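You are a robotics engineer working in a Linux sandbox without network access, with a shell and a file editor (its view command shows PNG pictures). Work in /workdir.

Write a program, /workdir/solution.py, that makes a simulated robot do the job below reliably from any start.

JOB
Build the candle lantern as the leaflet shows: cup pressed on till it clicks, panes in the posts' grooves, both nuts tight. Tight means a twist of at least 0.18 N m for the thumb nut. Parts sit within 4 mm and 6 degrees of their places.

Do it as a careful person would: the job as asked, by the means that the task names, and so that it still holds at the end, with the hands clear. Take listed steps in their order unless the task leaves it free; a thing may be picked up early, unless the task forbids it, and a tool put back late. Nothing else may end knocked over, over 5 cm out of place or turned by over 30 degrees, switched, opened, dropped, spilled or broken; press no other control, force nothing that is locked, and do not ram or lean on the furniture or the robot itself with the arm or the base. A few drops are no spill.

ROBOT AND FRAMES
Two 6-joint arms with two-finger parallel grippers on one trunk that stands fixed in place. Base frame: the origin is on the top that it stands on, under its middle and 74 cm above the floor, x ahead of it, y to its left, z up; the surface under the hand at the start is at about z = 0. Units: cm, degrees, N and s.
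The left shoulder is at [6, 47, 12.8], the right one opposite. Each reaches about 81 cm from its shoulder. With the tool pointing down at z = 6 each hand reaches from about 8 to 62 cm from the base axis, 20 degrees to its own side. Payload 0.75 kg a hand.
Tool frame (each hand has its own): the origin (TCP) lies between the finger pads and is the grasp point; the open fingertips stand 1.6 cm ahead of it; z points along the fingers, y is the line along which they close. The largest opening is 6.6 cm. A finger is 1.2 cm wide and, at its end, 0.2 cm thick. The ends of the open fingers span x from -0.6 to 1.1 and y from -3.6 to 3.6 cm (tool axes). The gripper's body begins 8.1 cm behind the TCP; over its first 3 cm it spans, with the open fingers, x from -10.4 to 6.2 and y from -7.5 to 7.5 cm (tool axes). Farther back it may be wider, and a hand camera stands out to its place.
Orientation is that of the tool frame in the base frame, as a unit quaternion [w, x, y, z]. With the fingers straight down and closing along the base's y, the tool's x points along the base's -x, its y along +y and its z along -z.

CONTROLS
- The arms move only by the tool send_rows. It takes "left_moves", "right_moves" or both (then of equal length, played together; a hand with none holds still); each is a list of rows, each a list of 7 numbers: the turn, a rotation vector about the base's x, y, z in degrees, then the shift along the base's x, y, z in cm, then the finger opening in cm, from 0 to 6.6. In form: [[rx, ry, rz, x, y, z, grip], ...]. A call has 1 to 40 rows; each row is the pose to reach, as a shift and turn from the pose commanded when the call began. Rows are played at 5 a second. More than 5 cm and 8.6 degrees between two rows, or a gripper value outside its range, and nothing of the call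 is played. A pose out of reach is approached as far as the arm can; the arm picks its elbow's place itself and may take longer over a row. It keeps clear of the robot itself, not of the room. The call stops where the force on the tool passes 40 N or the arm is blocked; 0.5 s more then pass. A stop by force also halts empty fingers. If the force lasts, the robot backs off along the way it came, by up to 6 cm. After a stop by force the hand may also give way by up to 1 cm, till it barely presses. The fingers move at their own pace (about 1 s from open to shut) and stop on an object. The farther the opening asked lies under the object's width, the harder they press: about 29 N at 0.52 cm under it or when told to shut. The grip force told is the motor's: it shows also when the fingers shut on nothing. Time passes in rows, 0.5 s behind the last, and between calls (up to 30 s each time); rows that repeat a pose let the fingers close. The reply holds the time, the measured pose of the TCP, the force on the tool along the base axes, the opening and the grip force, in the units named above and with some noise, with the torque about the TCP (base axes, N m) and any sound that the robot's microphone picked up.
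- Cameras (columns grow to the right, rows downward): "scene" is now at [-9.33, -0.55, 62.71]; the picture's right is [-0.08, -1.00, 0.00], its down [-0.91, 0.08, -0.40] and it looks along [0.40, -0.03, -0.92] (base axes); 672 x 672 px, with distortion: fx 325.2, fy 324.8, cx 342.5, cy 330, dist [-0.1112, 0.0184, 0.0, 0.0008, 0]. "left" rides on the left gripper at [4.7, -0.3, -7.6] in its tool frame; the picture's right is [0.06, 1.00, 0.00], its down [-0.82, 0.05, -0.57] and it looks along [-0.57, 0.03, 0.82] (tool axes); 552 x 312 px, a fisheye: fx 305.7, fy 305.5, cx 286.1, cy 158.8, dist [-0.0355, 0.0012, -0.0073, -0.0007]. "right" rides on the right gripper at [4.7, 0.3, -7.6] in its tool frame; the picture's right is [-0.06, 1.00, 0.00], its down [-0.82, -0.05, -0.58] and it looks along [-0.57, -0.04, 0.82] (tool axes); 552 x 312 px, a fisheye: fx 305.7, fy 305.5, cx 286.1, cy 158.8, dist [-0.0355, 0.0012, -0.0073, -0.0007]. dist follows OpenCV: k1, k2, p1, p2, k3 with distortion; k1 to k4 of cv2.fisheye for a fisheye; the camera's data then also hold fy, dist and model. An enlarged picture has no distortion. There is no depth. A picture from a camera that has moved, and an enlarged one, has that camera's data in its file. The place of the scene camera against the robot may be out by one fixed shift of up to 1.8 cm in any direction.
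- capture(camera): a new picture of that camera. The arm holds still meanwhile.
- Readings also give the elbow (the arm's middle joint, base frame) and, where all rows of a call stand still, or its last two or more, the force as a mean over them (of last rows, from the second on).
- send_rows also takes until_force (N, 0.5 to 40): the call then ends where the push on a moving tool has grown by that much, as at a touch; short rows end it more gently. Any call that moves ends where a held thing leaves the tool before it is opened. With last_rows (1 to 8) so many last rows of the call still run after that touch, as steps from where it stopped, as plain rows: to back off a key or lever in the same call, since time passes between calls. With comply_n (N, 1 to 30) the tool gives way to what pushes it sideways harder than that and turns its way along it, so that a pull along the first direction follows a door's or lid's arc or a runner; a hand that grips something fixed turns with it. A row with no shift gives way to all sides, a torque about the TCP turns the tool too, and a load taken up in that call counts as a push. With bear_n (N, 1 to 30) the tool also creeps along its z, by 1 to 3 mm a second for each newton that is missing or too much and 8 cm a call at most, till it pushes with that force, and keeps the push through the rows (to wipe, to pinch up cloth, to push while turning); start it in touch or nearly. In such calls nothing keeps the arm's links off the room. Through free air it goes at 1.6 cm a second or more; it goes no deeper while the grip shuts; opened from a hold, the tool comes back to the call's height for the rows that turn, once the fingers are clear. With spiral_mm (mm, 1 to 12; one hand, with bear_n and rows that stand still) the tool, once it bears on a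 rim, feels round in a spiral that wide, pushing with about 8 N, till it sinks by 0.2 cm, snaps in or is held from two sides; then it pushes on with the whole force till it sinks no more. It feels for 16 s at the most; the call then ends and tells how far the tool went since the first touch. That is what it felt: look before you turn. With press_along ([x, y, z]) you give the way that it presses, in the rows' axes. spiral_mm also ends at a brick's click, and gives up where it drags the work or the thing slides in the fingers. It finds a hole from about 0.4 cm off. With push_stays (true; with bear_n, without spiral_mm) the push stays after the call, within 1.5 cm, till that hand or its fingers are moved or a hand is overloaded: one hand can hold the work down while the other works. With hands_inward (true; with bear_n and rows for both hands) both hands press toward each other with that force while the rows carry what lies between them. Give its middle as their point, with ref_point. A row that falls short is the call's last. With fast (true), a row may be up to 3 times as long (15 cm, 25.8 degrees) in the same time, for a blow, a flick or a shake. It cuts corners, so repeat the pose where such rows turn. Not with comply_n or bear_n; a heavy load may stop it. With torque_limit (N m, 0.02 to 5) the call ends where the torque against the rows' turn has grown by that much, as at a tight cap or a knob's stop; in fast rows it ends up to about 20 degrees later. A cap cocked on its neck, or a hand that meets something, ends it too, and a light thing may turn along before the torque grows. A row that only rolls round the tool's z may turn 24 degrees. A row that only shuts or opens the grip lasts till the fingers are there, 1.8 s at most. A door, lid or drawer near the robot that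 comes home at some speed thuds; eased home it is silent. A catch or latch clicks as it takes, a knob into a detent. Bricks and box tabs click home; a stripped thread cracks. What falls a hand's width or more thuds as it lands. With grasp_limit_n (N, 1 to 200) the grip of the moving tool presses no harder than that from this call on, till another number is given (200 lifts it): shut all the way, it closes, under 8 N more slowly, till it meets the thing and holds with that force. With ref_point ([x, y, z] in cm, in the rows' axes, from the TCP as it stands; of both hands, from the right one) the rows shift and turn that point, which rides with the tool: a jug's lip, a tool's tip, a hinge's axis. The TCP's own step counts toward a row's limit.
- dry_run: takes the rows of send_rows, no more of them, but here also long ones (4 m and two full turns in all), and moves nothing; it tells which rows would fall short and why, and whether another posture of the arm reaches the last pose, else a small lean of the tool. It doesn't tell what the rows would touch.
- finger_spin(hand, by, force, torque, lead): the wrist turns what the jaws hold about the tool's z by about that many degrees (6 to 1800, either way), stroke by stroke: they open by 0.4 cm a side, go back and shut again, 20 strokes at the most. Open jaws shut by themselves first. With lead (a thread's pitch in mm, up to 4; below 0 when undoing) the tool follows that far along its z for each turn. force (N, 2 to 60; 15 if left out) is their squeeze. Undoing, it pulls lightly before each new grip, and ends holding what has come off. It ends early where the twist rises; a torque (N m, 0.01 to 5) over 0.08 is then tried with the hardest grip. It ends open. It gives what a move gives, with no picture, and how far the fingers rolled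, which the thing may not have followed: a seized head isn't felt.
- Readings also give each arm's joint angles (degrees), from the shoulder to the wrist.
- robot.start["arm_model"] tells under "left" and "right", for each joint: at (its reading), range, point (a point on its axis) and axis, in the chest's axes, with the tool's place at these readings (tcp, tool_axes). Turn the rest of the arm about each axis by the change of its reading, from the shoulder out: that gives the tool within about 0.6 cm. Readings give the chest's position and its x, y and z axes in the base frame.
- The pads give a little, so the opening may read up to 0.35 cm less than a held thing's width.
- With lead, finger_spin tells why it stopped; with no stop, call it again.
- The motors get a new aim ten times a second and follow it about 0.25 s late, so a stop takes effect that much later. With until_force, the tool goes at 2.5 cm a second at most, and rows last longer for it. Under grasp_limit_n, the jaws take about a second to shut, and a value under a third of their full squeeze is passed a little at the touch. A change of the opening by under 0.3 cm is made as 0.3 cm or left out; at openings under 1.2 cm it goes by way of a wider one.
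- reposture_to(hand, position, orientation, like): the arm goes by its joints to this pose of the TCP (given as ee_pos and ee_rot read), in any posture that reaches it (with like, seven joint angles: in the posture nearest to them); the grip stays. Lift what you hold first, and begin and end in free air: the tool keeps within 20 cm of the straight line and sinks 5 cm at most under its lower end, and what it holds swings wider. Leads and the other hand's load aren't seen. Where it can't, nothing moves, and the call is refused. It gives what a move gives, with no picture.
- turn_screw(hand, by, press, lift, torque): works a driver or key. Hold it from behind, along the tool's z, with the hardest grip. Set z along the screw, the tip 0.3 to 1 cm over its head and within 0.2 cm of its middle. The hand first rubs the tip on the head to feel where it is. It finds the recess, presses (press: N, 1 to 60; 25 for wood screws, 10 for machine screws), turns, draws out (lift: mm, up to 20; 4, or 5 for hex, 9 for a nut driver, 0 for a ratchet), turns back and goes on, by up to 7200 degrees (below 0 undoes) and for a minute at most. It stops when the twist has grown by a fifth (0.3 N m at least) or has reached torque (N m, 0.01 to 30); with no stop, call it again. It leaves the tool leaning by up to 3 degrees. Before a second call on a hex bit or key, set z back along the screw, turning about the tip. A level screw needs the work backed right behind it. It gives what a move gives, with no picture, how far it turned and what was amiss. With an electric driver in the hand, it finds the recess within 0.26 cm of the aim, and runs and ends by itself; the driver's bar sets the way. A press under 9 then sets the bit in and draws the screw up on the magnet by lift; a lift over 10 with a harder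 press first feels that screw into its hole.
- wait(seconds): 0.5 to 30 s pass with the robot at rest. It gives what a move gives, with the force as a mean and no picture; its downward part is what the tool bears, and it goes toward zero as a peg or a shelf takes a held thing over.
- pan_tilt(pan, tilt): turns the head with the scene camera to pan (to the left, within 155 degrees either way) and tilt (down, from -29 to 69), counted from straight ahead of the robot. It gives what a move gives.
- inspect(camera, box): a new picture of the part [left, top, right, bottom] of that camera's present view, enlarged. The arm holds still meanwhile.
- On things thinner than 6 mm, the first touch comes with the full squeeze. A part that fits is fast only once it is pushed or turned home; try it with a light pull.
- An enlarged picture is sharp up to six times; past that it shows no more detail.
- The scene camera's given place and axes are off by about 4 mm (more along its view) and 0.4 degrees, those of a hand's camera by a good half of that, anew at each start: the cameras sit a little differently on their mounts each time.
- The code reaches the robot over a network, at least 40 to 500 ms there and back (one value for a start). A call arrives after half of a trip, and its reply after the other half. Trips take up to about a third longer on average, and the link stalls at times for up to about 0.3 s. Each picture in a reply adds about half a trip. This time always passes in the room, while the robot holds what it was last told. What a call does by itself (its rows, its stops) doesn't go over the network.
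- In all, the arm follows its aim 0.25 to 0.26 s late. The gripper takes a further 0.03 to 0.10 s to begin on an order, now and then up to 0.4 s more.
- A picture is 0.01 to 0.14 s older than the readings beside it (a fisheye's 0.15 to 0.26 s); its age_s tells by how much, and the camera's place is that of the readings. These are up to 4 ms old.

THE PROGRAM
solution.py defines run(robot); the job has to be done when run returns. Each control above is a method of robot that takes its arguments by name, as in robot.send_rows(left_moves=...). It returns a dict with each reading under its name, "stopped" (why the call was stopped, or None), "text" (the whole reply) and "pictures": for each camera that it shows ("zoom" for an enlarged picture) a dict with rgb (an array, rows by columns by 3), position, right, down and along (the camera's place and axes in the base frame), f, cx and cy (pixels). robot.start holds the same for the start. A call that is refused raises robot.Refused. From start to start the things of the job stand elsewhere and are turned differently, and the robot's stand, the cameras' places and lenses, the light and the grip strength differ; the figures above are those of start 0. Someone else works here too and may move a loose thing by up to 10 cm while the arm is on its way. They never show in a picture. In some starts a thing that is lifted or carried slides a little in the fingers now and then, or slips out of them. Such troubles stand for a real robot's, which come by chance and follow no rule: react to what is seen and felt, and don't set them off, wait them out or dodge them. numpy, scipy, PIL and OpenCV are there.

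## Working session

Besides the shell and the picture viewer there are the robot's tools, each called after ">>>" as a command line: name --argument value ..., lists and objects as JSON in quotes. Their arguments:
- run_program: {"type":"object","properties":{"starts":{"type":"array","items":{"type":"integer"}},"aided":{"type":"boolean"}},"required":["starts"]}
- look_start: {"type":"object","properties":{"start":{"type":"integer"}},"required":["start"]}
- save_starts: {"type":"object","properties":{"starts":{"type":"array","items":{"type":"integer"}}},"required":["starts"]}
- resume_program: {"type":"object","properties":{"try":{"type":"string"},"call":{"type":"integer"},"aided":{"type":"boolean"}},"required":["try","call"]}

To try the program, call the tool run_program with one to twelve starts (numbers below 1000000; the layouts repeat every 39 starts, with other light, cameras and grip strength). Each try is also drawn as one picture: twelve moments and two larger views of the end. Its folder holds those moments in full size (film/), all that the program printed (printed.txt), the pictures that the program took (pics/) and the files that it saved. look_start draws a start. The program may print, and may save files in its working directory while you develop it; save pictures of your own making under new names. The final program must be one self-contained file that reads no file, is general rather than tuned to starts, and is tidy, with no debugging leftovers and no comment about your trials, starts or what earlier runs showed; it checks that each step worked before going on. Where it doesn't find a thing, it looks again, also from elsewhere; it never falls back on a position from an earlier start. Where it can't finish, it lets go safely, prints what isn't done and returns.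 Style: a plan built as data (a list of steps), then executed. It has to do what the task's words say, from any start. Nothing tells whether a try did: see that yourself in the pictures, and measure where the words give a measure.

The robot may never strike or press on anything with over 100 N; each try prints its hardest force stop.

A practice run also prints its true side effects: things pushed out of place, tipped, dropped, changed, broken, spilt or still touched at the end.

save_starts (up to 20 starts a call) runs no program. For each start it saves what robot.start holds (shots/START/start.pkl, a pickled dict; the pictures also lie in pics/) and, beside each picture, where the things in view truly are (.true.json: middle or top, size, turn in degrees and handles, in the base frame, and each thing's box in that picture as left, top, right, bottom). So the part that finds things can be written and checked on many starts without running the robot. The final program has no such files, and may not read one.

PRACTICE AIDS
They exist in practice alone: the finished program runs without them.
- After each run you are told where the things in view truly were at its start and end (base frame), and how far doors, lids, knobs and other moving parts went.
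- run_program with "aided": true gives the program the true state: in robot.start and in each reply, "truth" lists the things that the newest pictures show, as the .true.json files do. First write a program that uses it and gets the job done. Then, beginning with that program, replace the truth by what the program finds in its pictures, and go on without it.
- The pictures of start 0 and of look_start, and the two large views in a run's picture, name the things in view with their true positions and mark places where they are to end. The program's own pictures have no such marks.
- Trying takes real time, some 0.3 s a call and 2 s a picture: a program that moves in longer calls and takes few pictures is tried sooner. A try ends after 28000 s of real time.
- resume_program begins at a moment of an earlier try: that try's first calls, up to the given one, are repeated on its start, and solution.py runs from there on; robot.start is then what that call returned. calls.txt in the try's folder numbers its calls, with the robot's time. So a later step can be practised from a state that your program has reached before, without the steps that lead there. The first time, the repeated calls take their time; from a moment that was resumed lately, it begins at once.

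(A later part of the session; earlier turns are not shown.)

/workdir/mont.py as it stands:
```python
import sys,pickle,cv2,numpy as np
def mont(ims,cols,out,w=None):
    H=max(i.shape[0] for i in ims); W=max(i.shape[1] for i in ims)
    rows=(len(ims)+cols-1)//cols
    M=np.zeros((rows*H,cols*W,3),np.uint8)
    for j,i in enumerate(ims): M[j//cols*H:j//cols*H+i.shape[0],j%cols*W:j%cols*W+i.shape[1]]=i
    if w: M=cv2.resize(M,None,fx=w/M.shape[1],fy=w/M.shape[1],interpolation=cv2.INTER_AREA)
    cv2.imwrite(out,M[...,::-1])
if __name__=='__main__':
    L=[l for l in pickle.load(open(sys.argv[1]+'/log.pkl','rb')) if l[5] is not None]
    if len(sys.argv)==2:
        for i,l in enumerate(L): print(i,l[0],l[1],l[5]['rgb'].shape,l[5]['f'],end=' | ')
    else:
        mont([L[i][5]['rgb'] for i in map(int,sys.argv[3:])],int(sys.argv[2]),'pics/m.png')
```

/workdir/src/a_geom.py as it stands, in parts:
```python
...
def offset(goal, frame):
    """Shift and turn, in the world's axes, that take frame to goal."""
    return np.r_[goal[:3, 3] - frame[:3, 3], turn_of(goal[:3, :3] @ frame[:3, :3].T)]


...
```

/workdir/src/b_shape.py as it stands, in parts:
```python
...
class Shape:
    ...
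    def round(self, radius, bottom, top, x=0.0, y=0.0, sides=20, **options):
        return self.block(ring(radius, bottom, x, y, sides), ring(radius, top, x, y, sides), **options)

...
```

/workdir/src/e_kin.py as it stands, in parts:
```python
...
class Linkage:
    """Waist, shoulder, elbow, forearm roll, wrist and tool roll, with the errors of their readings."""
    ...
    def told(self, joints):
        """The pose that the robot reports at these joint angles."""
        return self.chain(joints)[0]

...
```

```bash
cd /workdir; cat src/d_view.py src/e_kin.py dev.py
```

```text
# ---------------------------------------------------------------- pictures

def camera_pose(picture):
    axes = np.array([picture["right"], picture["down"], picture["along"]], float).T
    return pose(picture["position"], Rotation.from_matrix(axes).as_matrix())


class Lens:
    def __init__(self, picture):
        self.focal = np.array([picture["f"], picture.get("fy", picture["f"])])
        self.centre = np.array([picture["cx"], picture["cy"]])
        self.size = np.array(picture["rgb"].shape[1::-1])
        self.model = picture.get("model")
        self.dist = np.asarray(picture.get("dist", np.zeros(5)), float)

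    def project(self, points):
        """Pixels of points given in the camera's frame."""
        plane = points[..., :2] / np.maximum(points[..., 2:], 1e-3)
        k = self.dist
        if self.model == "fisheye":
            radius = np.maximum(length(plane), 1e-9)[..., None]
            a = np.minimum(np.arctan(radius), 1.3)
            plane = plane / radius * a * (1 + k[0] * a**2 + k[1] * a**4 + k[2] * a**6 + k[3] * a**8)
        elif self.model:
            plane = plane.clip(-3, 3)
            x, y = plane[..., 0], plane[..., 1]
            r2 = x * x + y * y
            gain = 1 + k[0] * r2 + k[1] * r2**2 + k[4] * r2**3
            plane = np.stack([x * gain + 2 * k[2] * x * y + k[3] * (r2 + 2 * x * x),
                              y * gain + 2 * k[3] * x * y + k[2] * (r2 + 2 * y * y)], -1)
        return plane * self.focal + self.centre - PIXEL_CENTRE

    def rays(self, pixels):
        """Directions, in the camera's frame, of pixels."""
        pixels = np.asarray(pixels, float).reshape(-1, 1, 2) + PIXEL_CENTRE
        matrix = np.array([[self.focal[0], 0, self.centre[0]], [0, self.focal[1], self.centre[1]], [0, 0, 1]])
        undo = cv2.fisheye.undistortPoints if self.model == "fisheye" else cv2.undistortPoints
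        plane = undo(pixels, matrix, self.dist).reshape(-1, 2)
        return unit(np.c_[plane, np.ones(len(plane))])


PIXEL_CENTRE = 0.5


class View:
    """A picture, and the camera (a Body) that took it."""

    def __init__(self, picture, camera):
        self.rgb, self.lens, self.camera = picture["rgb"], Lens(picture), camera
        light = cv2.GaussianBlur(np.sqrt(self.rgb.astype(np.float32) + 12) * 16, (0, 0), 0.8)
        self.slopes = [cv2.Sobel(light, cv2.CV_32F, *order, ksize=3) / 8 for order in ((1, 0), (0, 1))]
        self._maps = {}

    def project(self, points):
        return self.lens.project(apply(inv(self.camera.pose), points))

    def inside(self, pixels, margin=3):
        return np.all((pixels > margin) & (pixels < self.lens.size - 1 - margin), -1)

    def on_level(self, pixels, z):
        """Where the pixels' rays meet the level z."""
        eye = self.camera.pose
        rays = self.lens.rays(pixels) @ eye[:3, :3].T
        return eye[:3, 3] + rays * ((z - eye[2, 3]) / np.minimum(rays[:, 2], -1e-3))[:, None]

    def colours(self, points):
        pixels = np.rint(self.project(points)).astype(int).clip(0, self.lens.size - 1)
        return self.rgb[pixels[..., 1], pixels[..., 0]].astype(float)

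    def hidden(self, points, bodies):
        hidden = np.zeros(len(points), bool)
        for body in bodies:
            back = inv(body.pose)
            hidden |= body.shape.hides(apply(back, points), apply(back, self.camera.place))
        return hidden

    def samples(self, body, screens, spacing=5.0):
        """Points along the body's visible edges: place and direction (its own frame) and weight."""
        edges, frame = body.shape.edges, body.pose
        eye = apply(inv(frame), self.camera.place)
        facing = [np.sum(unit(eye - edges[:, :3]) * edges[:, k:k + 3], 1) for k in (6, 9)]
        edges = edges[np.where(edges[:, 12] > 0, facing[0] * facing[1] < 0, np.maximum(*facing) > 0.03)]
        span = length(self.project(apply(frame, edges[:, :3])) - self.project(apply(frame, edges[:, 3:6])))
        counts = np.clip(np.rint(span / spacing), 1, 40).astype(int)
        index = np.repeat(np.arange(len(edges)), counts)
        share = (np.arange(len(index)) - np.repeat(np.cumsum(counts) - counts, counts) + 1.0) / (counts[index] + 1)
        along = (edges[:, 3:6] - edges[:, :3])[index]
        points = edges[index, :3] + along * share[:, None]
        weights = edges[index, 13] * np.minimum(span / counts / spacing, 1.0)[index]
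        world = apply(frame, points)
        keep = self.inside(self.project(world)) & (apply(inv(self.camera.pose), world)[:, 2] > 2)
        keep[keep] = ~self.hidden(world[keep], {body, *screens})
        return points[keep], unit(along[keep]), weights[keep]

    def normals(self, points, directions):
        """Pixels of edge points, and the direction across the edge there."""
        pixels = self.project(points)
        along = unit(self.project(points + 0.02 * directions) - pixels)
        return pixels, np.stack([-along[..., 1], along[..., 0]], -1)

    def profiles(self, pixels, normals, reach):
        """Strength of edges that run the right way, sampled across each edge point."""
        steps = np.arange(-reach, reach + 1, dtype=np.float32)
        along = np.c_[normals[:, 1], -normals[:, 0]]
        total = [0, 0]
        for side in (-1.5, 0, 1.5):
            grid = ((pixels + side * along)[:, None] + steps[None, :, None] * normals[:, None]).astype(np.float32)
            total = [t + cv2.remap(s, grid, None, cv2.INTER_LINEAR) / 3 for t, s in zip(total, self.slopes)]
        across, lengthwise = [length(total[0] * n[:, None, :1] + total[1] * n[:, None, 1:]) for n in (normals, along)]
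        return np.sqrt(np.maximum(across**2 - lengthwise**2, 0))

    def edge_maps(self, blur):
        """For eight directions, how near each pixel is to an edge of that direction (0 to 1)."""
        if blur not in self._maps:
            maps = []
            for angle in np.arange(8) * np.pi / 8:
                c, s = float(np.cos(angle)), float(np.sin(angle))
                across = (c * self.slopes[0] + s * self.slopes[1])**2
                lengthwise = (c * self.slopes[1] - s * self.slopes[0])**2
                strength = np.sqrt(np.maximum(across.sum(2) - 3 * lengthwise.sum(2), 0))
                strength = strength**2 / (strength**2 + EDGE_LEVEL**2)
                wide = cv2.dilate(strength, np.ones((2 * (blur // 2) + 1,) * 2, np.uint8))
                maps.append(np.pad(cv2.GaussianBlur(wide, (0, 0), 0.3 + blur / 2), 1))
            self._maps[blur] = np.array(maps)
        return self._maps[blur]

    def edge_scores(self, pixels, normals, blur):
        bins = np.rint(np.arctan2(normals[..., 1], normals[..., 0]) * 8 / np.pi).astype(int) % 8
        cells = (np.rint(pixels) + 1).clip(0, self.lens.size + 1).astype(int)
        return self.edge_maps(blur)[bins, cells[..., 1], cells[..., 0]]


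EDGE_LEVEL = 4.0


# ---------------------------------------------------------------- fitting shapes to pictures

class Loose:
    """A body whose pose a fit may change, with how far (cm, degrees) about its pivot it is likely to be out."""

    def __init__(self, body, shift, turn, pivot=(0, 0, 0), axes=np.eye(3)):
        self.body, self.pivot = body, pose(pivot)
        self.spread = np.r_[np.ones(3) * shift, np.ones(3) * turn].clip(1e-4)
        self.root = np.kron(np.eye(2), axes) * self.spread
        self.first = body.local.copy()

    def frame(self):
        return self.body.pose @ self.pivot

    def step(self, amount):
        self.body.pose = moved(self.frame(), self.root @ amount) @ inv(self.pivot)

    def strain(self):
        """How far it has gone, in units of the likely error."""
        first = self.first if self.body.parent is None else self.body.parent.pose @ self.first
        return np.linalg.solve(self.root, offset(self.frame(), first @ self.pivot))

    def undo(self):
        self.body.local = self.first.copy()


class Trace:
    """The edge points of one body in one view."""

    def __init__(self, view, body, screens, spacing=5.0):
        self.view, self.body = view, body
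        self.points, self.directions, self.weights = view.samples(body, screens, spacing)

    def locate(self):
        frame = self.body.pose
        self.world = apply(frame, self.points)
        self.pixels, self.normals = self.view.normals(self.world, self.directions @ frame[:3, :3].T)

    def flow(self, loose):
        """Pixel motion of each point for each unit of each loose body's error."""
        eye = inv(self.view.camera.pose)
        local = apply(eye, self.world)
        jacobian = np.stack([self.view.lens.project(local + 0.01 * axis) - self.pixels for axis in eye[:3, :3].T], -1)
        blocks = []
        for item in loose:
            sign = int(self.body.rides_on(item.body)) - int(self.view.camera.rides_on(item.body))
            lever = np.radians(np.cross((self.world - item.frame()[:3, 3])[:, None], jacobian))
            blocks.append(sign * 100 * np.concatenate([jacobian, lever], 2) @ item.root)
        return np.concatenate(blocks, 2)

    def match(self, reach, width):
        """For each point: the distance to the likeliest edge across it, and how clear that edge is."""
        strength = self.view.profiles(self.pixels, self.normals, reach + 1)
        left, mid, right = strength[:, :-2], strength[:, 1:-1], strength[:, 2:]
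        places = np.arange(-reach, reach + 1) + (0.5 * (left - right) / np.minimum(left - 2 * mid + right, -1e-6)).clip(-1, 1)
        clear = ((mid >= left) & (mid > right)) * mid**2 / (mid**2 + EDGE_LEVEL**2)
        best = np.argmax(clear * mid**0.3 * np.exp(-0.5 * (places / width)**2), 1)
        rows = np.arange(len(best))
        return places[rows, best], clear[rows, best]


class Fit:
    """Moves loose bodies until their shapes' edges lie on the pictures' edges."""

    def __init__(self, views, bodies, loose, screens=()):
        self.views, self.bodies, self.loose = views, bodies, loose
        self.screens = [*bodies, *screens]
        self.support, self.seen, self.doubt = {}, {}, None

    def traces(self, spacing=5.0):
        traces = [Trace(view, body, self.screens, spacing) for view in self.views for body in self.bodies]
        return [trace for trace in traces if len(trace.points) > 2]

    def state(self):
        return [item.body.local.copy() for item in self.loose]

    def restore(self, state):
        for item, local in zip(self.loose, state):
            item.body.local = local.copy()

    def step(self, amount):
        for k, item in enumerate(self.loose):
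            item.step(amount[6 * k:6 * k + 6])

    def refine(self, widths=(4, 3, 2, 1.5, 1, 1), traces=None):
        traces = self.traces() if traces is None else traces
        size = 6 * len(self.loose)
        for width in widths:
            normal, pull = np.eye(size), -np.concatenate([item.strain() for item in self.loose])
            self.support = dict.fromkeys(self.bodies, 0.0)
            self.seen = dict.fromkeys(self.bodies, 1e-6)
            for trace in traces:
                trace.locate()
                gap, clear = trace.match(int(2 * width + 1), width)
                rows = np.einsum("ni,nij->nj", trace.normals, trace.flow(self.loose))
                weight = trace.weights * clear / (1 + (gap / (0.8 * width))**2)**2 / (1.2 * width)**2
                normal += rows.T @ (rows * weight[:, None])
                pull += rows.T @ (gap * weight)
                self.support[trace.body] += np.sum(trace.weights * clear * np.exp(-0.5 * (gap / 1.0)**2))
                self.seen[trace.body] += trace.weights.sum()
            self.doubt = np.linalg.inv(normal)
            self.step(self.doubt @ pull)
        return self

    def quality(self, body=None):
        """The share of a body's expected edges (or of all) that the pictures bear out."""
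        bodies = self.bodies if body is None else [body]
        return sum(self.support[b] for b in bodies) / sum(self.seen[b] for b in bodies)

    def search(self, tries=3000, keep=5):
        """Try many poses within the likely error, refine the best few, and stay with the best."""
        traces = self.traces(7.0)
        if not traces:
            return self.refine(traces=traces)
        for trace in traces:
            trace.locate()
        start, size = self.state(), 6 * len(self.loose)
        flows = [trace.flow(self.loose) for trace in traces]
        picks = [np.linspace(0, len(t.points) - 1, min(len(t.points), 120)).astype(int) for t in traces]
        total = sum(trace.weights.sum() for trace in traces)

        def score(amounts, blur):
            result = -0.003 * np.sum(amounts**2, 1)
            for trace, flow, pick in zip(traces, flows, picks):
                pixels = trace.pixels[pick] + (amounts @ flow[pick].reshape(-1, size).T).reshape(len(amounts), -1, 2)
                hits = trace.view.edge_scores(pixels, trace.normals[pick], blur) @ trace.weights[pick]
                result = result + hits * len(trace.points) / len(pick) / total
            return result

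        stacked = np.concatenate([flow.reshape(-1, size) for flow in flows])
        power, ways = np.linalg.eigh(2 * stacked.T @ stacked / len(stacked))
        sway = np.sqrt(power.clip(1e-9))
        random = np.random.default_rng(0)
        amounts = np.vstack([np.zeros(size), 1.2 * random.standard_normal((tries, size))])
        blur = int(np.clip(sway.max() / 5, 2, 8))
        scores = score(amounts, blur)
        seeds = []
        for index in np.argsort(-scores):
            if all(length((amounts[index] - seed) @ ways * sway) > 1.5 * blur for seed in seeds):
                seeds.append(amounts[index])
                if len(seeds) == 3 * keep:
                    break
        seeds = np.array(seeds)
        for stride, blur in ((blur, blur), (blur / 2, blur), (2.5, 2), (1.5, 2), (1.0, 2)):
            jumps = random.standard_normal((len(seeds), 60, size)) * np.minimum(0.5, 0.6 * stride / sway) @ ways.T
            jumps[:, 0] = 0
            trials = seeds[:, None] + jumps
            scores = score(trials.reshape(-1, size), blur).reshape(len(seeds), -1)
            seeds = trials[np.arange(len(seeds)), scores.argmax(1)]
        results = []
        for seed in seeds[np.argsort(-scores.max(1))[:keep]]:
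            self.restore(start)
            self.step(seed)
            self.refine((3, 2, 1.5, 1), traces)
            strain = np.concatenate([item.strain() for item in self.loose])
            results.append((self.quality() - 0.003 * strain @ strain, self.state()))
        self.restore(max(results, key=lambda result: result[0])[1])
        return self.refine((2, 1.5, 1, 1))


# ---------------------------------------------------------------- an arm's geometry

def quaternion_pose(place, quaternion):
    return pose(place, Rotation.from_quat(np.roll(quaternion, -1)).as_matrix())


class Linkage:
    """Waist, shoulder, elbow, forearm roll, wrist and tool roll, with the errors of their readings."""

    STRETCH = 59.0  # farthest that the wrist is taken from the shoulder

    def __init__(self, start, side):
        model, used = start["arm_model"][side], [0, 1, 3, 4, 5, 6]
        points = np.array(model["point"]) + start["chest position"]
        mirror = np.sign(model["axis"][0][2])
        self.signs = np.array([mirror, 1, 1, mirror, 1, mirror])
        self.used = used
        self.limits = np.array(model["range"])[used]
        self.shoulder = points[1]
        upper = points[3] - points[1]
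        self.lengths = length(np.array([upper, points[5] - points[3], model["tcp"] - np.array(model["point"][5])]))
        outward = np.cross(model["axis"][1], Z)
        self.bend = np.degrees(np.arctan2(upper @ outward, upper[2])) - model["at"][1]
        # errors: six joint zeros, four sags, the shoulder's pose, the tool's pose
        self.errors = np.zeros(22)
        self.doubt = np.diag(np.r_[1.0, 1.0, 1.0, 2.5, 2.5, 3.5, [0.6] * 4, 1.0, 1.0, 0.2, [0.5] * 3,
                                   [0.06] * 3, [0.4] * 3]**2)

    def chain(self, joints):
        """The tool's pose, and a point on each joint's axis and that axis."""
        waist = rot(joints[0] * Z)
        elbow = self.shoulder + waist @ rot((joints[1] + self.bend) * Y)[:, 2] * self.lengths[0]
        forearm = waist @ rot((joints[1] + joints[2]) * Y)
        wrist = elbow + forearm[:, 2] * self.lengths[1]
        rolled = forearm @ rot(joints[3] * Z)
        tool = rolled @ rot(joints[4] * Y) @ rot(joints[5] * Z)
        points = np.array([self.shoulder, self.shoulder, elbow, wrist, wrist, wrist])
        axes = np.array([Z, waist[:, 1], waist[:, 1], forearm[:, 2], rolled[:, 1], tool[:, 2]])
        return pose(wrist + tool[:, 2] * self.lengths[2], tool), points, axes

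    def told(self, joints):
        """The pose that the robot reports at these joint angles."""
        return self.chain(joints)[0]

    def jacobian(self, joints):
        tool, points, axes = self.chain(joints)
        return np.vstack([np.radians(np.cross(axes, tool[:3, 3] - points)).T, axes.T])

    def real(self, joints, errors=None):
        """Where the tool really is at these joint angles."""
        errors = self.errors if errors is None else errors
        load = np.degrees(self.jacobian(joints)[2]) / 50
        tool = self.told(joints + errors[:6] + load * np.r_[0, errors[6:10], 0])
        stand = pose(self.shoulder)
        return moved(stand, errors[10:16]) @ inv(stand) @ tool @ moved(np.eye(4), errors[16:])

    def sensitivity(self, joints):
        now = self.real(joints)
        return np.array([offset(self.real(joints, self.errors + 0.01 * step), now) for step in np.eye(22)]).T * 100

    def joints_told(self, goal, stretch=None):
        """Joint angles at which the robot reports this pose, or None where it is out of reach."""
        wrist = goal[:3, 3] - goal[:3, 2] * self.lengths[2] - self.shoulder
        span, (upper, fore, _) = length(wrist), self.lengths
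        if not 8 < span < (stretch or upper + fore):
            return None
        waist = np.degrees(np.arctan2(wrist[1], wrist[0]))
        slope = np.degrees(np.arctan2(length(wrist[:2]), wrist[2]))
        first = slope - np.degrees(np.arccos((upper**2 + span**2 - fore**2) / (2 * upper * span))) - self.bend
        second = slope + np.degrees(np.arccos((fore**2 + span**2 - upper**2) / (2 * fore * span)))
        rest = (rot(waist * Z) @ rot(second * Y)).T @ goal[:3, :3]
        wrist_angles = np.degrees([np.arctan2(rest[1, 2], rest[0, 2]), np.arccos(np.clip(rest[2, 2], -1, 1)),
                                   np.arctan2(rest[2, 1], -rest[2, 0])])
        return np.r_[waist, first, second - first, wrist_angles]

    def allowed(self, joints, spare=4.0):
        return (joints is not None and np.all(joints > self.limits[:, 0] + spare)
                and np.all(joints < self.limits[:, 1] - spare) and abs(joints[3]) < 110 and joints[4] > 12)

    def solve(self, goal, stretch=STRETCH):
        """Joint angles that really put the tool at goal, or None."""
        joints = self.joints_told(goal)
        for _ in range(3):
            if joints is None:
                return None
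            told = goal @ inv(self.real(joints)) @ self.told(joints)
            joints = self.joints_told(told)
        if joints is None or self.joints_told(told, stretch) is None:
            return None
        return joints if self.allowed(joints) else None

    def read(self, reply, side):
        """Joint angles from a reply, sharpened by the reported pose."""
        joints = np.array(reply[side + "_joint angles"])[self.used] * self.signs
        reported = quaternion_pose(reply[side + "_ee_pos"], reply[side + "_ee_rot"])
        scale = np.r_[[1 / 0.007] * 3, [1 / 0.04] * 3]
        rows = np.vstack([self.jacobian(joints) * scale[:, None], np.eye(6) / 0.04])
        gaps = np.r_[offset(reported, self.told(joints)) * scale, np.zeros(6)]
        return joints + np.linalg.lstsq(rows, gaps, rcond=None)[0]
import glob,pickle,json,sys,time
for f in sorted(glob.glob('/workdir/src/*.py')): exec(compile(open(f).read(),f,'exec'))
np.set_printoptions(precision=2,suppress=True,linewidth=180)
from mont import mont
def pics(run): return [l for l in pickle.load(open(run+'/log.pkl','rb')) if l[5] is not None]
def overlay(view,bodies,screens=(),k=1,crop=None,gamma=0.8):
    im=cv2.resize((255*(view.rgb/255)**gamma).astype(np.uint8),None,fx=k,fy=k,interpolation=cv2.INTER_CUBIC)
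    allp=[]
    for b in bodies:
        t=Trace(view,b,[*bodies,*screens],4.0)
        if len(t.points)==0: continue
        t.locate(); gap,clear=t.match(3,1); allp.append(t.pixels)
        for p,g,c in zip(t.pixels,gap,clear):
            q=np.rint((p+0.5)*k-0.5).astype(int)
            im[max(q[1],0):q[1]+1+(k>1),max(q[0],0):q[0]+1+(k>1)]=(0,255,0) if abs(g)<1 and c>0.4 else (255,0,255)
    if crop and allp:
        a=np.vstack(allp); c=((a.min(0)+a.max(0))/2*k).astype(int); c=c.clip(crop//2,np.maximum(np.array(im.shape[1::-1])-crop//2,crop//2))
        im=im[max(c[1]-crop//2,0):c[1]+crop//2,max(c[0]-crop//2,0):c[0]+crop//2]
    return im
def filepic(base):
    p=json.load(open(base+'.json')); p['rgb']=cv2.imread(base+'.png')[...,::-1].copy(); return p
def rectify(view,frame,hx,hy,s=40):
    gx,gy=np.meshgrid(np.arange(-hx,hx,1/s),np.arange(hy,-hy,-1/s))
    px=view.project(apply(frame,np.stack([gx,gy,0*gx],-1))).astype(np.float32)
    return cv2.remap(view.rgb,px,None,cv2.INTER_CUBIC)
```

```bash
cd /workdir; cat > t9.py <<'E'
from dev import *
L=pickle.load(open('runs/007_start5/log.pkl','rb'))
st=pickle.load(open('shots/5/start.pkl','rb'))
K={s:Linkage(st,s) for s in('left','right')}
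for side,tag,t,c,q,f,m in L:
    print(side[0],tag.ljust(4),'%6.1f'%t,c.round(1),(q-c).round(2),offset(K[side].told(q),K[side].told(c))[:3],np.array(f))
E
python t9.py; cat tab.py; ls runs/007_start5; cat runs/007_start5/calls.txt | head
```

```text
r big     4.6 [ 73.7  14.4  64.9  -0.  100.7   3.7] [-0.17 -0.89  1.73  0.21 -0.53  0.13] [-0.08 -0.46 -0.23] [-1.9 -9.4 -3.4]
r hold    5.3 [ 73.7  14.4  64.9  -0.  100.7   3.7] [-0.15 -0.89  1.72  0.18 -0.57  0.14] [-0.08 -0.44 -0.23] [-2.8 -8.9 -3.4]
r hold    6.1 [ 73.7  14.4  64.9  -0.  100.7   3.7] [-0.15 -0.89  1.7   0.18 -0.58  0.14] [-0.08 -0.43 -0.22] [-3.3 -8.6 -4. ]
r hold    6.9 [ 73.7  14.4  64.9  -0.  100.7   3.7] [-0.15 -0.88  1.67  0.18 -0.59  0.13] [-0.07 -0.42 -0.21] [-2.3 -8.6 -3.3]
r hold    7.6 [ 73.7  14.4  64.9  -0.  100.7   3.7] [-0.17 -0.88  1.67  0.23 -0.62  0.18] [-0.07 -0.41 -0.21] [-2.8 -8.3 -3.8]
r hold    8.4 [ 73.7  14.4  64.9  -0.  100.7   3.7] [-0.14 -0.61  1.34 -0.02 -0.58  0.17] [ 0.03 -0.3  -0.24] [-2.3 -8.2 -3.8]
r hold   13.0 [ 73.7  14.4  64.9  -0.  100.7   3.7] [-0.11 -0.58  1.28 -0.01 -0.62  0.11] [ 0.01 -0.25 -0.22] [-1.2 -7.1 -3.1]
r tri    13.8 [ 74.   14.7  64.6   0.3 101.    4. ] [-0.08 -0.89  1.53 -0.3  -0.92  0.12] [ 0.08 -0.31 -0.13] [-2.1 -8.1 -4.2]
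r tri    14.5 [ 74.3  15.   64.3   0.6 101.3   4.3] [-0.16 -0.66  1.23 -0.2  -0.63  0.2 ] [ 0.11 -0.28 -0.14] [ -3.2 -11.   -5.9]
r tri    15.4 [ 74.6  15.3  64.    0.9 101.6   4.6] [-0.14 -0.51  1.15 -0.07 -0.51 -0.11] [ 0.07 -0.25 -0.21] [ -2.8 -10.8  -6.5]
r tri    16.2 [ 74.9  15.6  63.7   1.2 101.9   4.9] [-0.08 -0.68  1.28 -0.39 -0.79 -0.16] [ 0.13 -0.24 -0.15] [ -2.1 -10.3  -6.7]
r tri    17.0 [ 75.2  15.9  63.4   1.5 102.2   5.2] [-0.12 -0.5   1.05 -0.25 -0.61 -0.01] [ 0.12 -0.2  -0.17] [ -2.  -10.5  -6.7]
r tri    17.7 [ 75.5  16.2  63.1   1.8 102.5   5.5] [-0.17 -0.31  0.85 -0.1  -0.52  0.06] [ 0.13 -0.14 -0.21] [ -3.2 -11.   -5.4]
r hold   19.3 [ 75.5  16.2  63.1   1.8 102.5   5.5] [-0.14 -0.2   0.65 -0.09 -0.43  0.08] [ 0.11 -0.09 -0.19] [ -1.6 -10.2  -6.4]
r hold   20.9 [ 75.5  16.2  63.1   1.8 102.5   5.5] [-0.11 -0.2   0.61 -0.11 -0.44  0.1 ] [ 0.1  -0.07 -0.17] [-2.7 -9.2 -5.5]
r tri    21.7 [ 75.2  15.9  63.4   1.5 102.2   5.2] [ 0.16  0.12  0.25 -0.01 -0.04  0.33] [-0.12  0.01 -0.21] [-1.2 -2.2 -1.6]
r tri    22.4 [ 74.9  15.6  63.7   1.2 101.9   4.9] [ 0.22  0.43 -0.06  0.22 -0.04  0.43] [-0.2   0.18 -0.29] [1.4 7.1 4.3]
r tri    23.3 [ 74.6  15.3  64.    0.9 101.6   4.6] [ 0.24  0.72  0.04  0.35 -0.13  0.37] [-0.24  0.26 -0.56] [ 2.6 10.2  6.1]
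r tri    24.1 [ 74.3  15.   64.3   0.6 101.3   4.3] [ 0.33  1.   -0.23  0.01  0.16  0.36] [-0.18  0.28 -0.64] [ 2.4 12.4  5.1]
r tri    24.9 [ 74.   14.7  64.6   0.3 101.    4. ] [ 0.32  1.26 -0.18  0.21  0.15  0.29] [-0.23  0.35 -0.85] [ 3.6 15.   5.4]
r tri    25.6 [ 73.7  14.4  64.9  -0.  100.7   3.7] [ 0.23  1.07  0.02  0.05 -0.13  0.16] [-0.11  0.32 -0.81] [ 4.2 13.6  5.1]
r tri    26.4 [ 73.4  14.1  65.2  -0.3 100.4   3.4] [ 0.12  1.33 -0.17  0.29  0.12  0.05] [-0.1   0.34 -0.9 ] [ 2.5 11.2  1.8]
r tri    27.1 [ 73.1  13.8  65.5  -0.6 100.1   3.1] [ 0.24  1.08  0.04  0.19 -0.24  0.12] [-0.14  0.37 -0.83] [ 3.  13.5  5.5]
r tri    27.9 [72.8 13.5 65.8 -0.9 99.8  2.8] [ 0.13  1.11 -0.1   0.18 -0.07  0.12] [-0.06  0.33 -0.78] [ 4.6 13.4  6. ]
r tri    28.7 [72.5 13.2 66.1 -1.2 99.5  2.5] [ 0.2   1.21 -0.05  0.38  0.17  0.43] [-0.2   0.3  -0.88] [ 4.8 13.8  6.2]
r hold   30.2 [72.5 13.2 66.1 -1.2 99.5  2.5] [ 0.19  1.19 -0.04  0.37  0.18  0.42] [-0.19  0.29 -0.87] [ 3.7 13.4  5.1]
r hold   31.8 [72.5 13.2 66.1 -1.2 99.5  2.5] [0.18 1.12 0.04 0.37 0.15 0.41] [-0.19  0.26 -0.86] [ 2.8 11.   5.9]
r tri    32.6 [72.8 13.5 65.8 -0.9 99.8  2.8] [-0.12  0.81  0.34  0.07 -0.19  0.11] [ 0.11  0.13 -0.78] [3.3 8.5 3.6]
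r tri    33.3 [ 73.1  13.8  65.5  -0.6 100.1   3.1] [-0.18  0.47  0.57 -0.13 -0.33  0.09] [ 0.19  0.02 -0.64] [-0.6 -4.5 -6.9]
r tri    34.1 [ 73.4  14.1  65.2  -0.3 100.4   3.4] [-0.2   0.18  0.84 -0.21 -0.59 -0.08] [ 0.22 -0.03 -0.57] [0.8 2.  0.2]
r tri    34.9 [ 73.7  14.4  64.9  -0.  100.7   3.7] [-0.27 -0.12  0.5   0.04 -0.25 -0.07] [ 0.16 -0.12 -0.17] [-2.  -6.6 -3.1]
r tri    35.6 [ 74.   14.7  64.6   0.3 101.    4. ] [-0.08 -0.37  0.75 -0.26 -0.54  0.12] [ 0.12 -0.13 -0.11] [0.8 2.7 4.3]
r tri    36.4 [ 74.3  15.   64.3   0.6 101.3   4.3] [-0.08 -0.28  0.76 -0.22 -0.42  0.16] [ 0.1  -0.14 -0.18] [ -3.1 -10.4  -6.5]
r hold   38.0 [ 74.3  15.   64.3   0.6 101.3   4.3] [-0.08 -0.29  0.75 -0.17 -0.44  0.16] [ 0.09 -0.13 -0.17] [-2.1 -9.1 -5.2]
r hold   39.6 [ 74.3  15.   64.3   0.6 101.3   4.3] [-0.07 -0.27  0.7  -0.17 -0.42  0.17] [ 0.08 -0.12 -0.16] [-2.  -8.9 -4.8]
r ramp   42.3 [71.3 12.  67.3 -2.4 98.3  1.3] [ 0.07  1.11 -0.1   0.37  0.09 -0.01] [-0.09  0.3  -0.78] [ 4.2 12.3  5.6]
r hold   43.9 [71.3 12.  67.3 -2.4 98.3  1.3] [ 0.08  1.02  0.1   0.11 -0.17  0.05] [-0.    0.29 -0.81] [ 3.6 12.7  6.2]
r ramp   46.5 [ 74.3  15.   64.3   0.6 101.3   4.3] [-0.17 -0.33  0.89 -0.21 -0.66 -0.16] [ 0.17 -0.12 -0.21] [ -2.8 -11.   -6.6]
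r hold   48.0 [ 74.3  15.   64.3   0.6 101.3   4.3] [-0.1  -0.23  0.72 -0.19 -0.39 -0.08] [ 0.11 -0.13 -0.2 ] [-0.9 -4.5 -0.9]
r big    52.6 [ 35.3 -12.3 105.    0.   87.3  15.3] [ 0.32  0.48 -0.25 -0.    0.36  0.03] [-0.06  0.16 -0.11] [6.7 5.1 3.5]
r hold   53.4 [ 35.3 -12.3 105.   -0.   87.3  15.3] [ 0.32  0.42 -0.16 -0.    0.28  0.03] [-0.07  0.15 -0.14] [6.5 5.  3.3]
r hold   54.1 [ 35.3 -12.3 105.   -0.   87.3  15.3] [ 0.33  0.41 -0.15  0.    0.28  0.03] [-0.08  0.15 -0.14] [7.1 5.1 3.4]
r hold   54.9 [ 35.3 -12.3 105.   -0.   87.3  15.3] [ 0.32  0.41 -0.14 -0.    0.29  0.03] [-0.08  0.14 -0.14] [6.  5.1 3.9]
r hold   55.7 [ 35.3 -12.3 105.   -0.   87.3  15.3] [ 0.32  0.41 -0.12 -0.    0.28  0.03] [-0.09  0.14 -0.14] [5.9 4.4 1.8]
r hold   56.5 [ 35.3 -12.3 105.   -0.   87.3  15.3] [ 0.31  0.38 -0.09 -0.01  0.27  0.03] [-0.09  0.13 -0.15] [5.7 4.2 2.5]
r hold   61.0 [ 35.3 -12.3 105.   -0.   87.3  15.3] [0.29 0.28 0.   0.01 0.18 0.02] [-0.11  0.12 -0.14] [4.9 4.2 1.8]
r tri    61.8 [ 35.6 -12.  104.7   0.3  87.6  15.6] [ 0.2  -0.07  0.32 -0.29 -0.12  0.19] [-0.07 -0.05 -0.13] [3.5 2.3 1.1]
r tri    62.5 [ 35.9 -11.7 104.4   0.6  87.9  15.9] [ 0.03 -0.31  0.55 -0.38 -0.39  0.06] [-0.03 -0.17 -0.12] [ 0.2 -1.9 -3.2]
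r tri    63.3 [ 36.2 -11.4 104.1   0.9  88.2  16.2] [ 0.19 -0.46  0.49 -0.5  -0.09  0.13] [-0.14 -0.19 -0.02] [-4.  -4.6 -4.4]
r tri    64.1 [ 36.5 -11.1 103.8   1.2  88.5  16.5] [ 0.09 -0.54  0.59 -0.22 -0.35  0.02] [-0.13 -0.14 -0.03] [-4.2 -4.  -5. ]
r tri    64.9 [ 36.8 -10.8 103.5   1.5  88.8  16.8] [ 0.01 -0.61  0.7  -0.26 -0.28  0.03] [-0.16 -0.23 -0.05] [-5.5 -3.8 -5.2]
r tri    65.7 [ 37.1 -10.5 103.2   1.8  89.1  17.1] [-0.08 -0.44  0.51 -0.25 -0.21 -0.07] [-0.07 -0.22 -0.04] [-3.6 -3.7 -4.4]
r hold   67.5 [ 37.1 -10.5 103.2   1.8  89.1  17.1] [-0.01 -0.4   0.44 -0.32 -0.17 -0.09] [-0.06 -0.19 -0.02] [-4.7 -3.4 -3.7]
r hold   69.0 [ 37.1 -10.5 103.2   1.8  89.1  17.1] [-0.01 -0.4   0.4  -0.31 -0.16 -0.09] [-0.06 -0.19 -0.  ] [-4.3 -4.1 -4. ]
r tri    69.8 [ 36.8 -10.8 103.5   1.5  88.8  16.8] [ 0.27 -0.11  0.1  -0.15  0.07  0.26] [-0.12  0.02  0.  ] [1.9 1.3 2.1]
r tri    70.5 [ 36.5 -11.1 103.8   1.2  88.5  16.5] [ 0.3   0.2  -0.17  0.14  0.36  0.33] [-0.15  0.14 -0.01] [4.1 3.8 4. ]
r tri    71.3 [ 36.2 -11.4 104.1   0.9  88.2  16.2] [ 0.5   0.44 -0.16 -0.1   0.28  0.42] [-0.11  0.2  -0.15] [5.5 5.3 3.7]
r tri    72.1 [ 35.9 -11.7 104.4   0.6  87.9  15.9] [ 0.39  0.45 -0.12  0.04  0.21  0.27] [-0.09  0.2  -0.17] [6.3 5.2 3.8]
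r tri    72.8 [ 35.6 -12.  104.7   0.3  87.6  15.6] [ 0.35  0.45 -0.12  0.15  0.15  0.26] [-0.08  0.22 -0.17] [6.3 5.6 3.4]
r tri    73.6 [ 35.3 -12.3 105.   -0.   87.3  15.3] [ 0.41  0.54 -0.23 -0.04  0.38  0.4 ] [-0.08  0.18 -0.16] [6.1 5.2 4.3]
r tri    74.4 [ 35.  -12.6 105.3  -0.3  87.   15. ] [ 0.4   0.48 -0.23  0.13  0.25  0.4 ] [-0.08  0.25 -0.13] [6.9 4.4 3.5]
r tri    75.2 [ 34.7 -12.9 105.6  -0.6  86.7  14.7] [ 0.46  0.53 -0.35 -0.02  0.51  0.55] [-0.1   0.21 -0.09] [6.4 5.8 3.2]
r tri    75.9 [ 34.4 -13.2 105.9  -0.9  86.4  14.4] [ 0.25  0.34 -0.18  0.24  0.43  0.29] [-0.14  0.16 -0.08] [6.6 5.6 4.3]
r tri    76.7 [ 34.1 -13.5 106.2  -1.2  86.1  14.1] [ 0.21  0.51 -0.3   0.11  0.46  0.23] [-0.06  0.14 -0.11] [5.8 4.3 3.4]
r hold   78.2 [ 34.1 -13.5 106.2  -1.2  86.1  14.1] [ 0.18  0.36 -0.15  0.09  0.29  0.22] [-0.06  0.11 -0.11] [5.2 3.8 3.1]
r hold   79.8 [ 34.1 -13.5 106.2  -1.2  86.1  14.1] [ 0.18  0.32 -0.12  0.09  0.28  0.22] [-0.07  0.1  -0.1 ] [4.7 3.5 2.9]
r tri    80.6 [ 34.4 -13.2 105.9  -0.9  86.4  14.4] [ 0.19 -0.    0.2  -0.21 -0.03  0.22] [-0.07 -0.02 -0.1 ] [5.6 2.9 1.6]
r tri    81.5 [ 34.7 -12.9 105.6  -0.6  86.7  14.7] [ 0.02 -0.35  0.49 -0.22 -0.24  0.03] [-0.09 -0.14 -0.08] [-2.8 -0.2 -4.2]
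r tri    82.2 [ 35.  -12.6 105.3  -0.3  87.   15. ] [ 0.18 -0.59  0.65 -0.29 -0.34  0.2 ] [-0.17 -0.13 -0.04] [-3.3 -2.  -3.9]
r tri    83.0 [ 35.3 -12.3 105.   -0.   87.3  15.3] [ 0.   -0.55  0.66 -0.27 -0.3   0.06] [-0.13 -0.21 -0.07] [-4.8 -3.9 -4.5]
r tri    83.8 [ 35.6 -12.  104.7   0.3  87.6  15.6] [ 0.13 -0.49  0.58 -0.37 -0.23  0.22] [-0.14 -0.17 -0.05] [-5.1 -4.6 -4.6]
r tri    84.5 [ 35.9 -11.7 104.4   0.6  87.9  15.9] [ 0.23 -0.45  0.47 -0.46 -0.13  0.2 ] [-0.14 -0.15 -0.02] [-4.4 -4.1 -3.7]
r hold   86.1 [ 35.9 -11.7 104.4   0.6  87.9  15.9] [ 0.24 -0.44  0.42 -0.45 -0.09  0.21] [-0.14 -0.14  0.  ] [-4.8 -4.7 -3.2]
r hold   87.7 [ 35.9 -11.7 104.4   0.6  87.9  15.9] [ 0.25 -0.43  0.38 -0.44 -0.09  0.21] [-0.13 -0.13  0.02] [-2.4 -3.7 -3.8]
r ramp   90.2 [ 32.9 -14.7 107.4  -2.4  84.9  12.9] [0.4  0.2  0.08 0.08 0.11 0.46] [-0.15  0.18 -0.15] [6.5 4.9 3.9]
r hold   91.8 [ 32.9 -14.7 107.4  -2.4  84.9  12.9] [0.41 0.14 0.11 0.04 0.08 0.41] [-0.16  0.16 -0.13] [6.  4.2 3.5]
r ramp   94.4 [ 35.9 -11.7 104.4   0.6  87.9  15.9] [-0.08 -0.72  0.62 -0.23 -0.29 -0.  ] [-0.13 -0.24  0.04] [-4.6 -4.  -3.4]
r hold   95.9 [ 35.9 -11.7 104.4   0.6  87.9  15.9] [-0.07 -0.71  0.58 -0.22 -0.29  0.01] [-0.12 -0.23  0.06] [-4.9 -4.2 -4.6]
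l big   100.5 [-65.7  21.7  57.8   0.  100.5 -35.7] [-0.26 -0.39  1.09  0.57 -0.39 -0.03] [-0.1   0.19 -0.24] [-5.7 13.1 -6.8]
l hold  101.3 [-65.7  21.7  57.8   0.  100.5 -35.7] [-0.26 -0.28  0.92  0.57 -0.36 -0.03] [-0.08  0.14 -0.25] [-6.1 12.9 -6.9]
l hold  102.0 [-65.7  21.7  57.8   0.  100.5 -35.7] [-0.27 -0.29  0.91  0.61 -0.38 -0.03] [-0.07  0.14 -0.23] [-5.  11.3 -6.6]
l hold  102.8 [-65.7  21.7  57.8   0.  100.5 -35.7] [-0.27 -0.28  0.86  0.61 -0.34 -0.03] [-0.07  0.14 -0.22] [-6.2 10.9 -6.2]
l hold  103.6 [-65.7  21.7  57.8   0.  100.5 -35.7] [-0.26 -0.27  0.84  0.61 -0.35 -0.03] [-0.06  0.13 -0.22] [-5.1  9.7 -6.3]
l hold  104.3 [-65.7  21.7  57.8   0.  100.5 -35.7] [-0.27 -0.26  0.82  0.61 -0.36 -0.03] [-0.06  0.12 -0.21] [-5.3  9.6 -6.3]
l hold  108.9 [-65.7  21.7  57.8   0.  100.5 -35.7] [-0.25 -0.19  0.67  0.62 -0.28 -0.02] [-0.03  0.11 -0.19] [-3.5  8.3 -3.8]
l tri   109.7 [-65.4  22.   57.5   0.3 100.8 -35.4] [-0.28 -0.24  0.71  0.33 -0.3   0.01] [-0.15  0.06 -0.17] [-4.9  9.8 -5.3]
l tri   110.5 [-65.1  22.3  57.2   0.6 101.1 -35.1] [-0.42 -0.23  0.72  0.45 -0.38 -0.11] [-0.2   0.01 -0.19] [-6.  11.9 -6.7]
l tri   111.3 [-64.8  22.6  56.9   0.9 101.4 -34.8] [-0.09 -0.05  0.43  0.17  0.06 -0.17] [-0.07  0.12 -0.18] [-5.4 13.3 -7.8]
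l tri   112.1 [-64.5  22.9  56.6   1.2 101.7 -34.5] [-0.31 -0.3   0.7   0.32 -0.23 -0.18] [-0.2   0.07 -0.11] [-4.4  7.6 -3. ]
l tri   113.1 [-64.2  23.2  56.3   1.5 102.  -34.2] [-0.21 -0.25  0.85  0.45 -0.28  0.01] [-0.08  0.14 -0.23] [-5.4 12.9 -7.1]
l tri   113.9 [-63.9  23.5  56.    1.8 102.3 -33.9] [-0.12  0.    0.49  0.2  -0.13  0.17] [-0.06  0.06 -0.25] [-6.6 12.4 -6.3]
l hold  115.5 [-63.9  23.5  56.    1.8 102.3 -33.9] [-0.1   0.04  0.41  0.17 -0.09  0.18] [-0.05  0.05 -0.23] [-5.5 11.6 -6.3]
l hold  117.0 [-63.9  23.5  56.    1.8 102.3 -33.9] [-0.08  0.05  0.37  0.17 -0.1   0.13] [-0.03  0.04 -0.23] [-4.9  9.7 -4.3]
l tri   117.8 [-64.2  23.2  56.3   1.5 102.  -34.2] [-0.08  0.35  0.09  0.67  0.12  0.15] [ 0.14  0.07 -0.32] [0.6 0.3 1.1]
l tri   118.6 [-64.5  22.9  56.6   1.2 101.7 -34.5] [ 0.09  0.65 -0.2   0.71  0.2   0.2 ] [ 0.32  0.05 -0.41] [ 2.8 -4.3  2.2]
l tri   119.3 [-64.8  22.6  56.9   0.9 101.4 -34.8] [ 0.14  0.93 -0.49  0.73  0.36  0.15] [ 0.4  -0.   -0.49] [ 3.3 -3.8  2.1]
l tri   120.2 [-65.1  22.3  57.2   0.6 101.1 -35.1] [ 0.08  1.23 -0.79  0.68  0.61  0.04] [ 0.36 -0.07 -0.59] [ 4.  -8.1  4.2]
l tri   121.0 [-65.4  22.   57.5   0.3 100.8 -35.4] [-0.07  1.42 -0.08  0.88 -0.19 -0.05] [ 0.37 -0.21 -1.1 ] [  7.2 -16.5   5.7]
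l tri   121.8 [-65.7  21.7  57.8   0.  100.5 -35.7] [ 0.09  1.65 -0.28  0.69  0.07 -0.08] [ 0.43 -0.19 -1.19] [  4.4 -10.2   1.5]
l tri   122.6 [-66.   21.4  58.1  -0.3 100.2 -36. ] [-0.04  1.7  -0.59  0.91  0.39  0.23] [ 0.39 -0.2  -1.07] [  7.2 -17.4   6. ]
l tri   123.4 [-66.3  21.1  58.4  -0.6  99.9 -36.3] [ 0.1   1.47 -0.36  0.47  0.16  0.13] [ 0.35 -0.19 -1.  ] [  5.7 -13.5   4.4]
l tri   124.2 [-66.6  20.8  58.7  -0.9  99.6 -36.6] [ 0.07  1.56 -0.59  0.73  0.35  0.06] [ 0.41 -0.18 -0.95] [  7.7 -15.4   6.6]
l tri   125.0 [-66.9  20.5  59.   -1.2  99.3 -36.9] [-0.11  1.65 -0.78  1.    0.56 -0.13] [ 0.36 -0.2  -0.93] [  6.3 -14.7   5.2]
l hold  126.5 [-66.9  20.5  59.   -1.2  99.3 -36.9] [-0.12  1.57 -0.69  0.97  0.51 -0.13] [ 0.34 -0.19 -0.91] [  4.8 -12.6   3.7]
l hold  128.1 [-66.9  20.5  59.   -1.2  99.3 -36.9] [-0.14  1.54 -0.68  1.01  0.51 -0.14] [ 0.33 -0.18 -0.89] [  5.1 -12.6   4.4]
l tri   128.8 [-66.6  20.8  58.7  -0.9  99.6 -36.6] [-0.35  1.21 -0.35  0.68  0.01 -0.29] [ 0.08 -0.31 -0.8 ] [  5.8 -14.3   4.7]
l tri   129.6 [-66.3  21.1  58.4  -0.6  99.9 -36.3] [-0.31  0.93  0.02  0.58  0.   -0.16] [ 0.02 -0.18 -0.76] [ 0.   0.6 -2.6]
l tri   130.4 [-66.   21.4  58.1  -0.3 100.2 -36. ] [-0.26  0.59  0.27  0.56  0.02 -0.06] [-0.   -0.04 -0.62] [-3.3  7.4 -6.2]
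l tri   131.2 [-65.7  21.7  57.8   0.  100.5 -35.7] [-0.32  0.35  0.53  0.5  -0.27 -0.07] [-0.07 -0.06 -0.55] [-3.4  5.3 -3.5]
l tri   131.9 [-65.4  22.   57.5   0.3 100.8 -35.4] [-0.16  0.01  0.8   0.21 -0.55  0.18] [-0.06 -0.01 -0.43] [-3.   5.9 -3.8]
l tri   132.7 [-65.1  22.3  57.2   0.6 101.1 -35.1] [-0.25 -0.23  0.94  0.39 -0.61 -0.2 ] [-0.09  0.04 -0.29] [-5.8 13.1 -7.2]
l hold  134.2 [-65.1  22.3  57.2   0.6 101.1 -35.1] [-0.24 -0.21  0.88  0.4  -0.59 -0.2 ] [-0.08  0.03 -0.28] [-5.5 12.3 -6. ]
l hold  135.8 [-65.1  22.3  57.2   0.6 101.1 -35.1] [-0.23  0.02  0.53  0.39 -0.1  -0.14] [-0.09  0.06 -0.28] [-6.5 13.9 -6.9]
l ramp  138.4 [-68.1  19.3  60.2  -2.4  98.1 -38.1] [ 0.08  1.59 -0.53  0.62  0.38 -0.05] [ 0.38 -0.19 -1.01] [  6.9 -14.9   4.9]
l hold  139.9 [-68.1  19.3  60.2  -2.4  98.1 -38.1] [ 0.08  1.53 -0.46  0.62  0.35 -0.05] [ 0.37 -0.18 -1.  ] [  5.1 -13.8   4.7]
l ramp  142.5 [-65.1  22.3  57.2   0.6 101.1 -35.1] [-0.17 -0.01  0.38  0.43 -0.08  0.05] [-0.02  0.07 -0.19] [-6.1 13.1 -8. ]
l hold  144.1 [-65.1  22.3  57.2   0.6 101.1 -35.1] [-0.19  0.04  0.28  0.56 -0.01  0.06] [ 0.01  0.07 -0.17] [-5.2 11.7 -7.3]
import json,pickle
import numpy as np
for i in range(39):
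    t=json.load(open(f'shots/{i}/pics/000_scene.true.json'))['things']
    s=pickle.load(open(f'shots/{i}/start.pkl','rb'))
    print(i,'L',s['left_ee_pos'],'R',s['right_ee_pos'],s['head pan, tilt'],'cam',s['pictures']['scene']['position'], s['arm_model']['left']['point'][0])
    d={}
    for x in t: d.setdefault(x['name'],[]).append(x)
    print('   ',' | '.join(n.split()[-1]+' '+' '.join('(%.1f,%.1f,%d)'%(x['centre'][0],x['centre'][1],x['yaw']) for x in l) for n,l in sorted(d.items())))
calls.txt
film
film.png
log.pkl
pics
printed.txt
solution.py
1 4.6 s send_rows
2 5.3 s send_rows
3 6.1 s send_rows
4 6.9 s send_rows
5 7.6 s send_rows
6 8.4 s send_rows
7 13.0 s send_rows
8 13.8 s send_rows
9 14.5 s send_rows
10 15.4 s send_rows
```

```bash
cd /workdir; cat runs/006_start5/solution.py | head -50; cat explib.py | head -60; ls runs/006_start5/pics | head -20; cat runs/006_start5/pics/$(ls runs/006_start5/pics | grep zoom | grep json | head -1)
```

```text
import sys; sys.path.insert(0,'/workdir')
from explib import *
def run(robot):
    x=X(robot); rng=np.random.default_rng(1)
    T={t['name']:t for t in robot.start['truth']} if isinstance(robot.start['truth'],list) else None
    print(type(robot.start['truth']))
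    for h,targets,n in (('left',[[31.1,-0.7,4],[13.7,26.9,1.6]],44),('right',[[31.1,-0.7,4]],30)):
        K=x.K[h]; q=jq(x.last,h); sy=47 if h=='left' else -47
        x.go(h,p=[30,sy*0.7,30])
        k=0
        while k<n:
            tg=np.array(targets[0 if k<28 else -1])+rng.normal(0,2,3)*[1,1,0]
            rad=np.degrees(np.arctan2(tg[1]-sy,tg[0]-6))
            R=down(rad+rng.uniform(-40,40),rng.uniform(-20,45),rng.uniform(-150,150)); al=R@[-0.45,0,0.89]
            p=tg-rng.uniform(22,42)*al-R@[4.7,0,-7.6]
            if p[2]<23 or p[2]>36 or np.hypot(*p[:2])<20 or p[0]<12 or p[0]>42: continue
            if (p+R@[-10.4,0,-8])[2]<24: continue
            try: q1=K.ik(R,p,q)
            except Exception: continue
            R1,p1=K.fk(q1)
            if np.abs(p1-p).max()>0.01 or (q1<K.rng[:,0]+0.1).any() or (q1>K.rng[:,1]-0.1).any() or q1[2]<0.4 or q1[4]<0.3 or abs(q1[3])>1.2 or abs(q1[5]-q[5])>2.4: continue
            q=q1; k+=1
            x.go(h,R,p,hold=2,tag='cal',quiet=True); x.cap(h,'cal%d'%(k>28 and h=='left'))
        R=x.cmd[h][0]
        x.go(h,down(-40*np.sign(sy)),[25,sy*0.7,28])
    x.go('right',down(0),[18,-30,24])
    x.view('right',[24.9,-26.6,3],20,60,40,tag='hood',z=2)
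    x.go('right',down(0),[18,-30,24])
    x.view('right',[29.8,-45.3,3],26,0,0,tag='strap',z=2)
    x.go('right',down(50),[18,-28,24])
    x.view('right',[12.7,-19.2,2],18,80,35,tag='cup',z=3)
    x.go('right',down(50),[18,-28,24]); x.go('right',down(-40),[25,-60,30])
    x.cap('scene','strap',[510,210,620,320]); x.cap('scene','candle',[305,345,365,405])
    x.save()
import numpy as np, cv2, pickle, time
from kin0 import *
def down(yaw,tilt=0,roll=0):
    return (Rot.from_euler('z',yaw,degrees=True)*Rot.from_euler('y',-tilt,degrees=True)).as_matrix()@np.diag([-1.,1,-1])@Rot.from_euler('z',roll,degrees=True).as_matrix()
class X:
    def __init__(s,robot):
        s.r=robot; st=robot.start; s.LOG=[]; s.last=st
        s.cmd={h:[q2R(st[h+'_ee_rot']),np.array(st[h+'_ee_pos']),6.6] for h in('left','right')}
        s.K={h:Kin(st,h) for h in s.cmd}
    def go(s,h,R=None,p=None,g=None,hold=0,tag='',step=3,quiet=False,**kw):
        R0,p0,g0=s.cmd[h]; g=g0 if g is None else g; R=R0 if R is None else R; p=p0 if p is None else np.array(p,float)
        rv=Rot.from_matrix(R@R0.T).as_rotvec(degrees=True); d=p-p0
        n=int(max(1,np.ceil(np.linalg.norm(d)/step),np.ceil(np.linalg.norm(rv)/7)))
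        rows=[list(rv*k/n)+list(d*k/n)+[g] for k in range(1,n+1)]
        rows+=[rows[-1]]*hold
        r=s.r.send_rows(**{h+'_moves':rows},**kw); s.last=r
        s.cmd[h]=[R,p.copy(),g]
        e=np.array(r[h+'_ee_pos'])-p; er=Rot.from_matrix(q2R(r[h+'_ee_rot'])@R.T).as_rotvec(degrees=True)
        if not quiet: print(tag,h,'t',r['t'],'p',p.round(2),'err',e.round(2),er.round(1),'F',r[h+'_ft_force'],'g',r[h+'_grip_width'],r[h+'_grip_force'],r['stopped'],r.get('sound',''))
        s.LOG.append((tag,h,R,p.copy(),{k:v for k,v in r.items() if k!='pictures'},None))
        return r
    def cap(s,h,tag='',box=None):
        r=s.r.capture(camera=h) if box is None else s.r.inspect(camera=h,box=[int(b) for b in box])
        s.LOG.append((tag,h,None,box,dict(s.last,pictures=None,truth=r.get('truth')),list(r['pictures'].values())[0]))
        return r
    def view(s,h,target,dist,yaw,tilt=0,roll=0,tag='',z=2,g=None):
        R=down(yaw,tilt,roll); al=R@[-0.57,0,0.82]
        p=np.array(target)-dist*al-R@[4.7,0,-7.6]
        s.go(h,R,p,g,hold=2,tag=tag); s.cap(h,tag)
        if z: s.cap(h,tag,[286-276/z,158-156/z,286+276/z,158+156/z])
    def save(s): pickle.dump(s.LOG,open('log.pkl','wb'))
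000_left.json
000_left.png
000_right.json
000_right.png
000_scene.json
000_scene.png
004_left.json
004_left.png
006_left.json
006_left.png
009_left.json
009_left.png
011_left.json
011_left.png
013_left.json
013_left.png
016_left.json
016_left.png
018_left.json
018_left.png
{"position": [14.66, -42.94, 9.47], "right": [-0.8219, 0.5678, 0.0472], "down": [0.1926, 0.199, 0.9608], "along": [0.5362, 0.7988, -0.2729], "f": 548.6, "cx": 276.0, "cy": 277.4, "age_s": 0.223}
```

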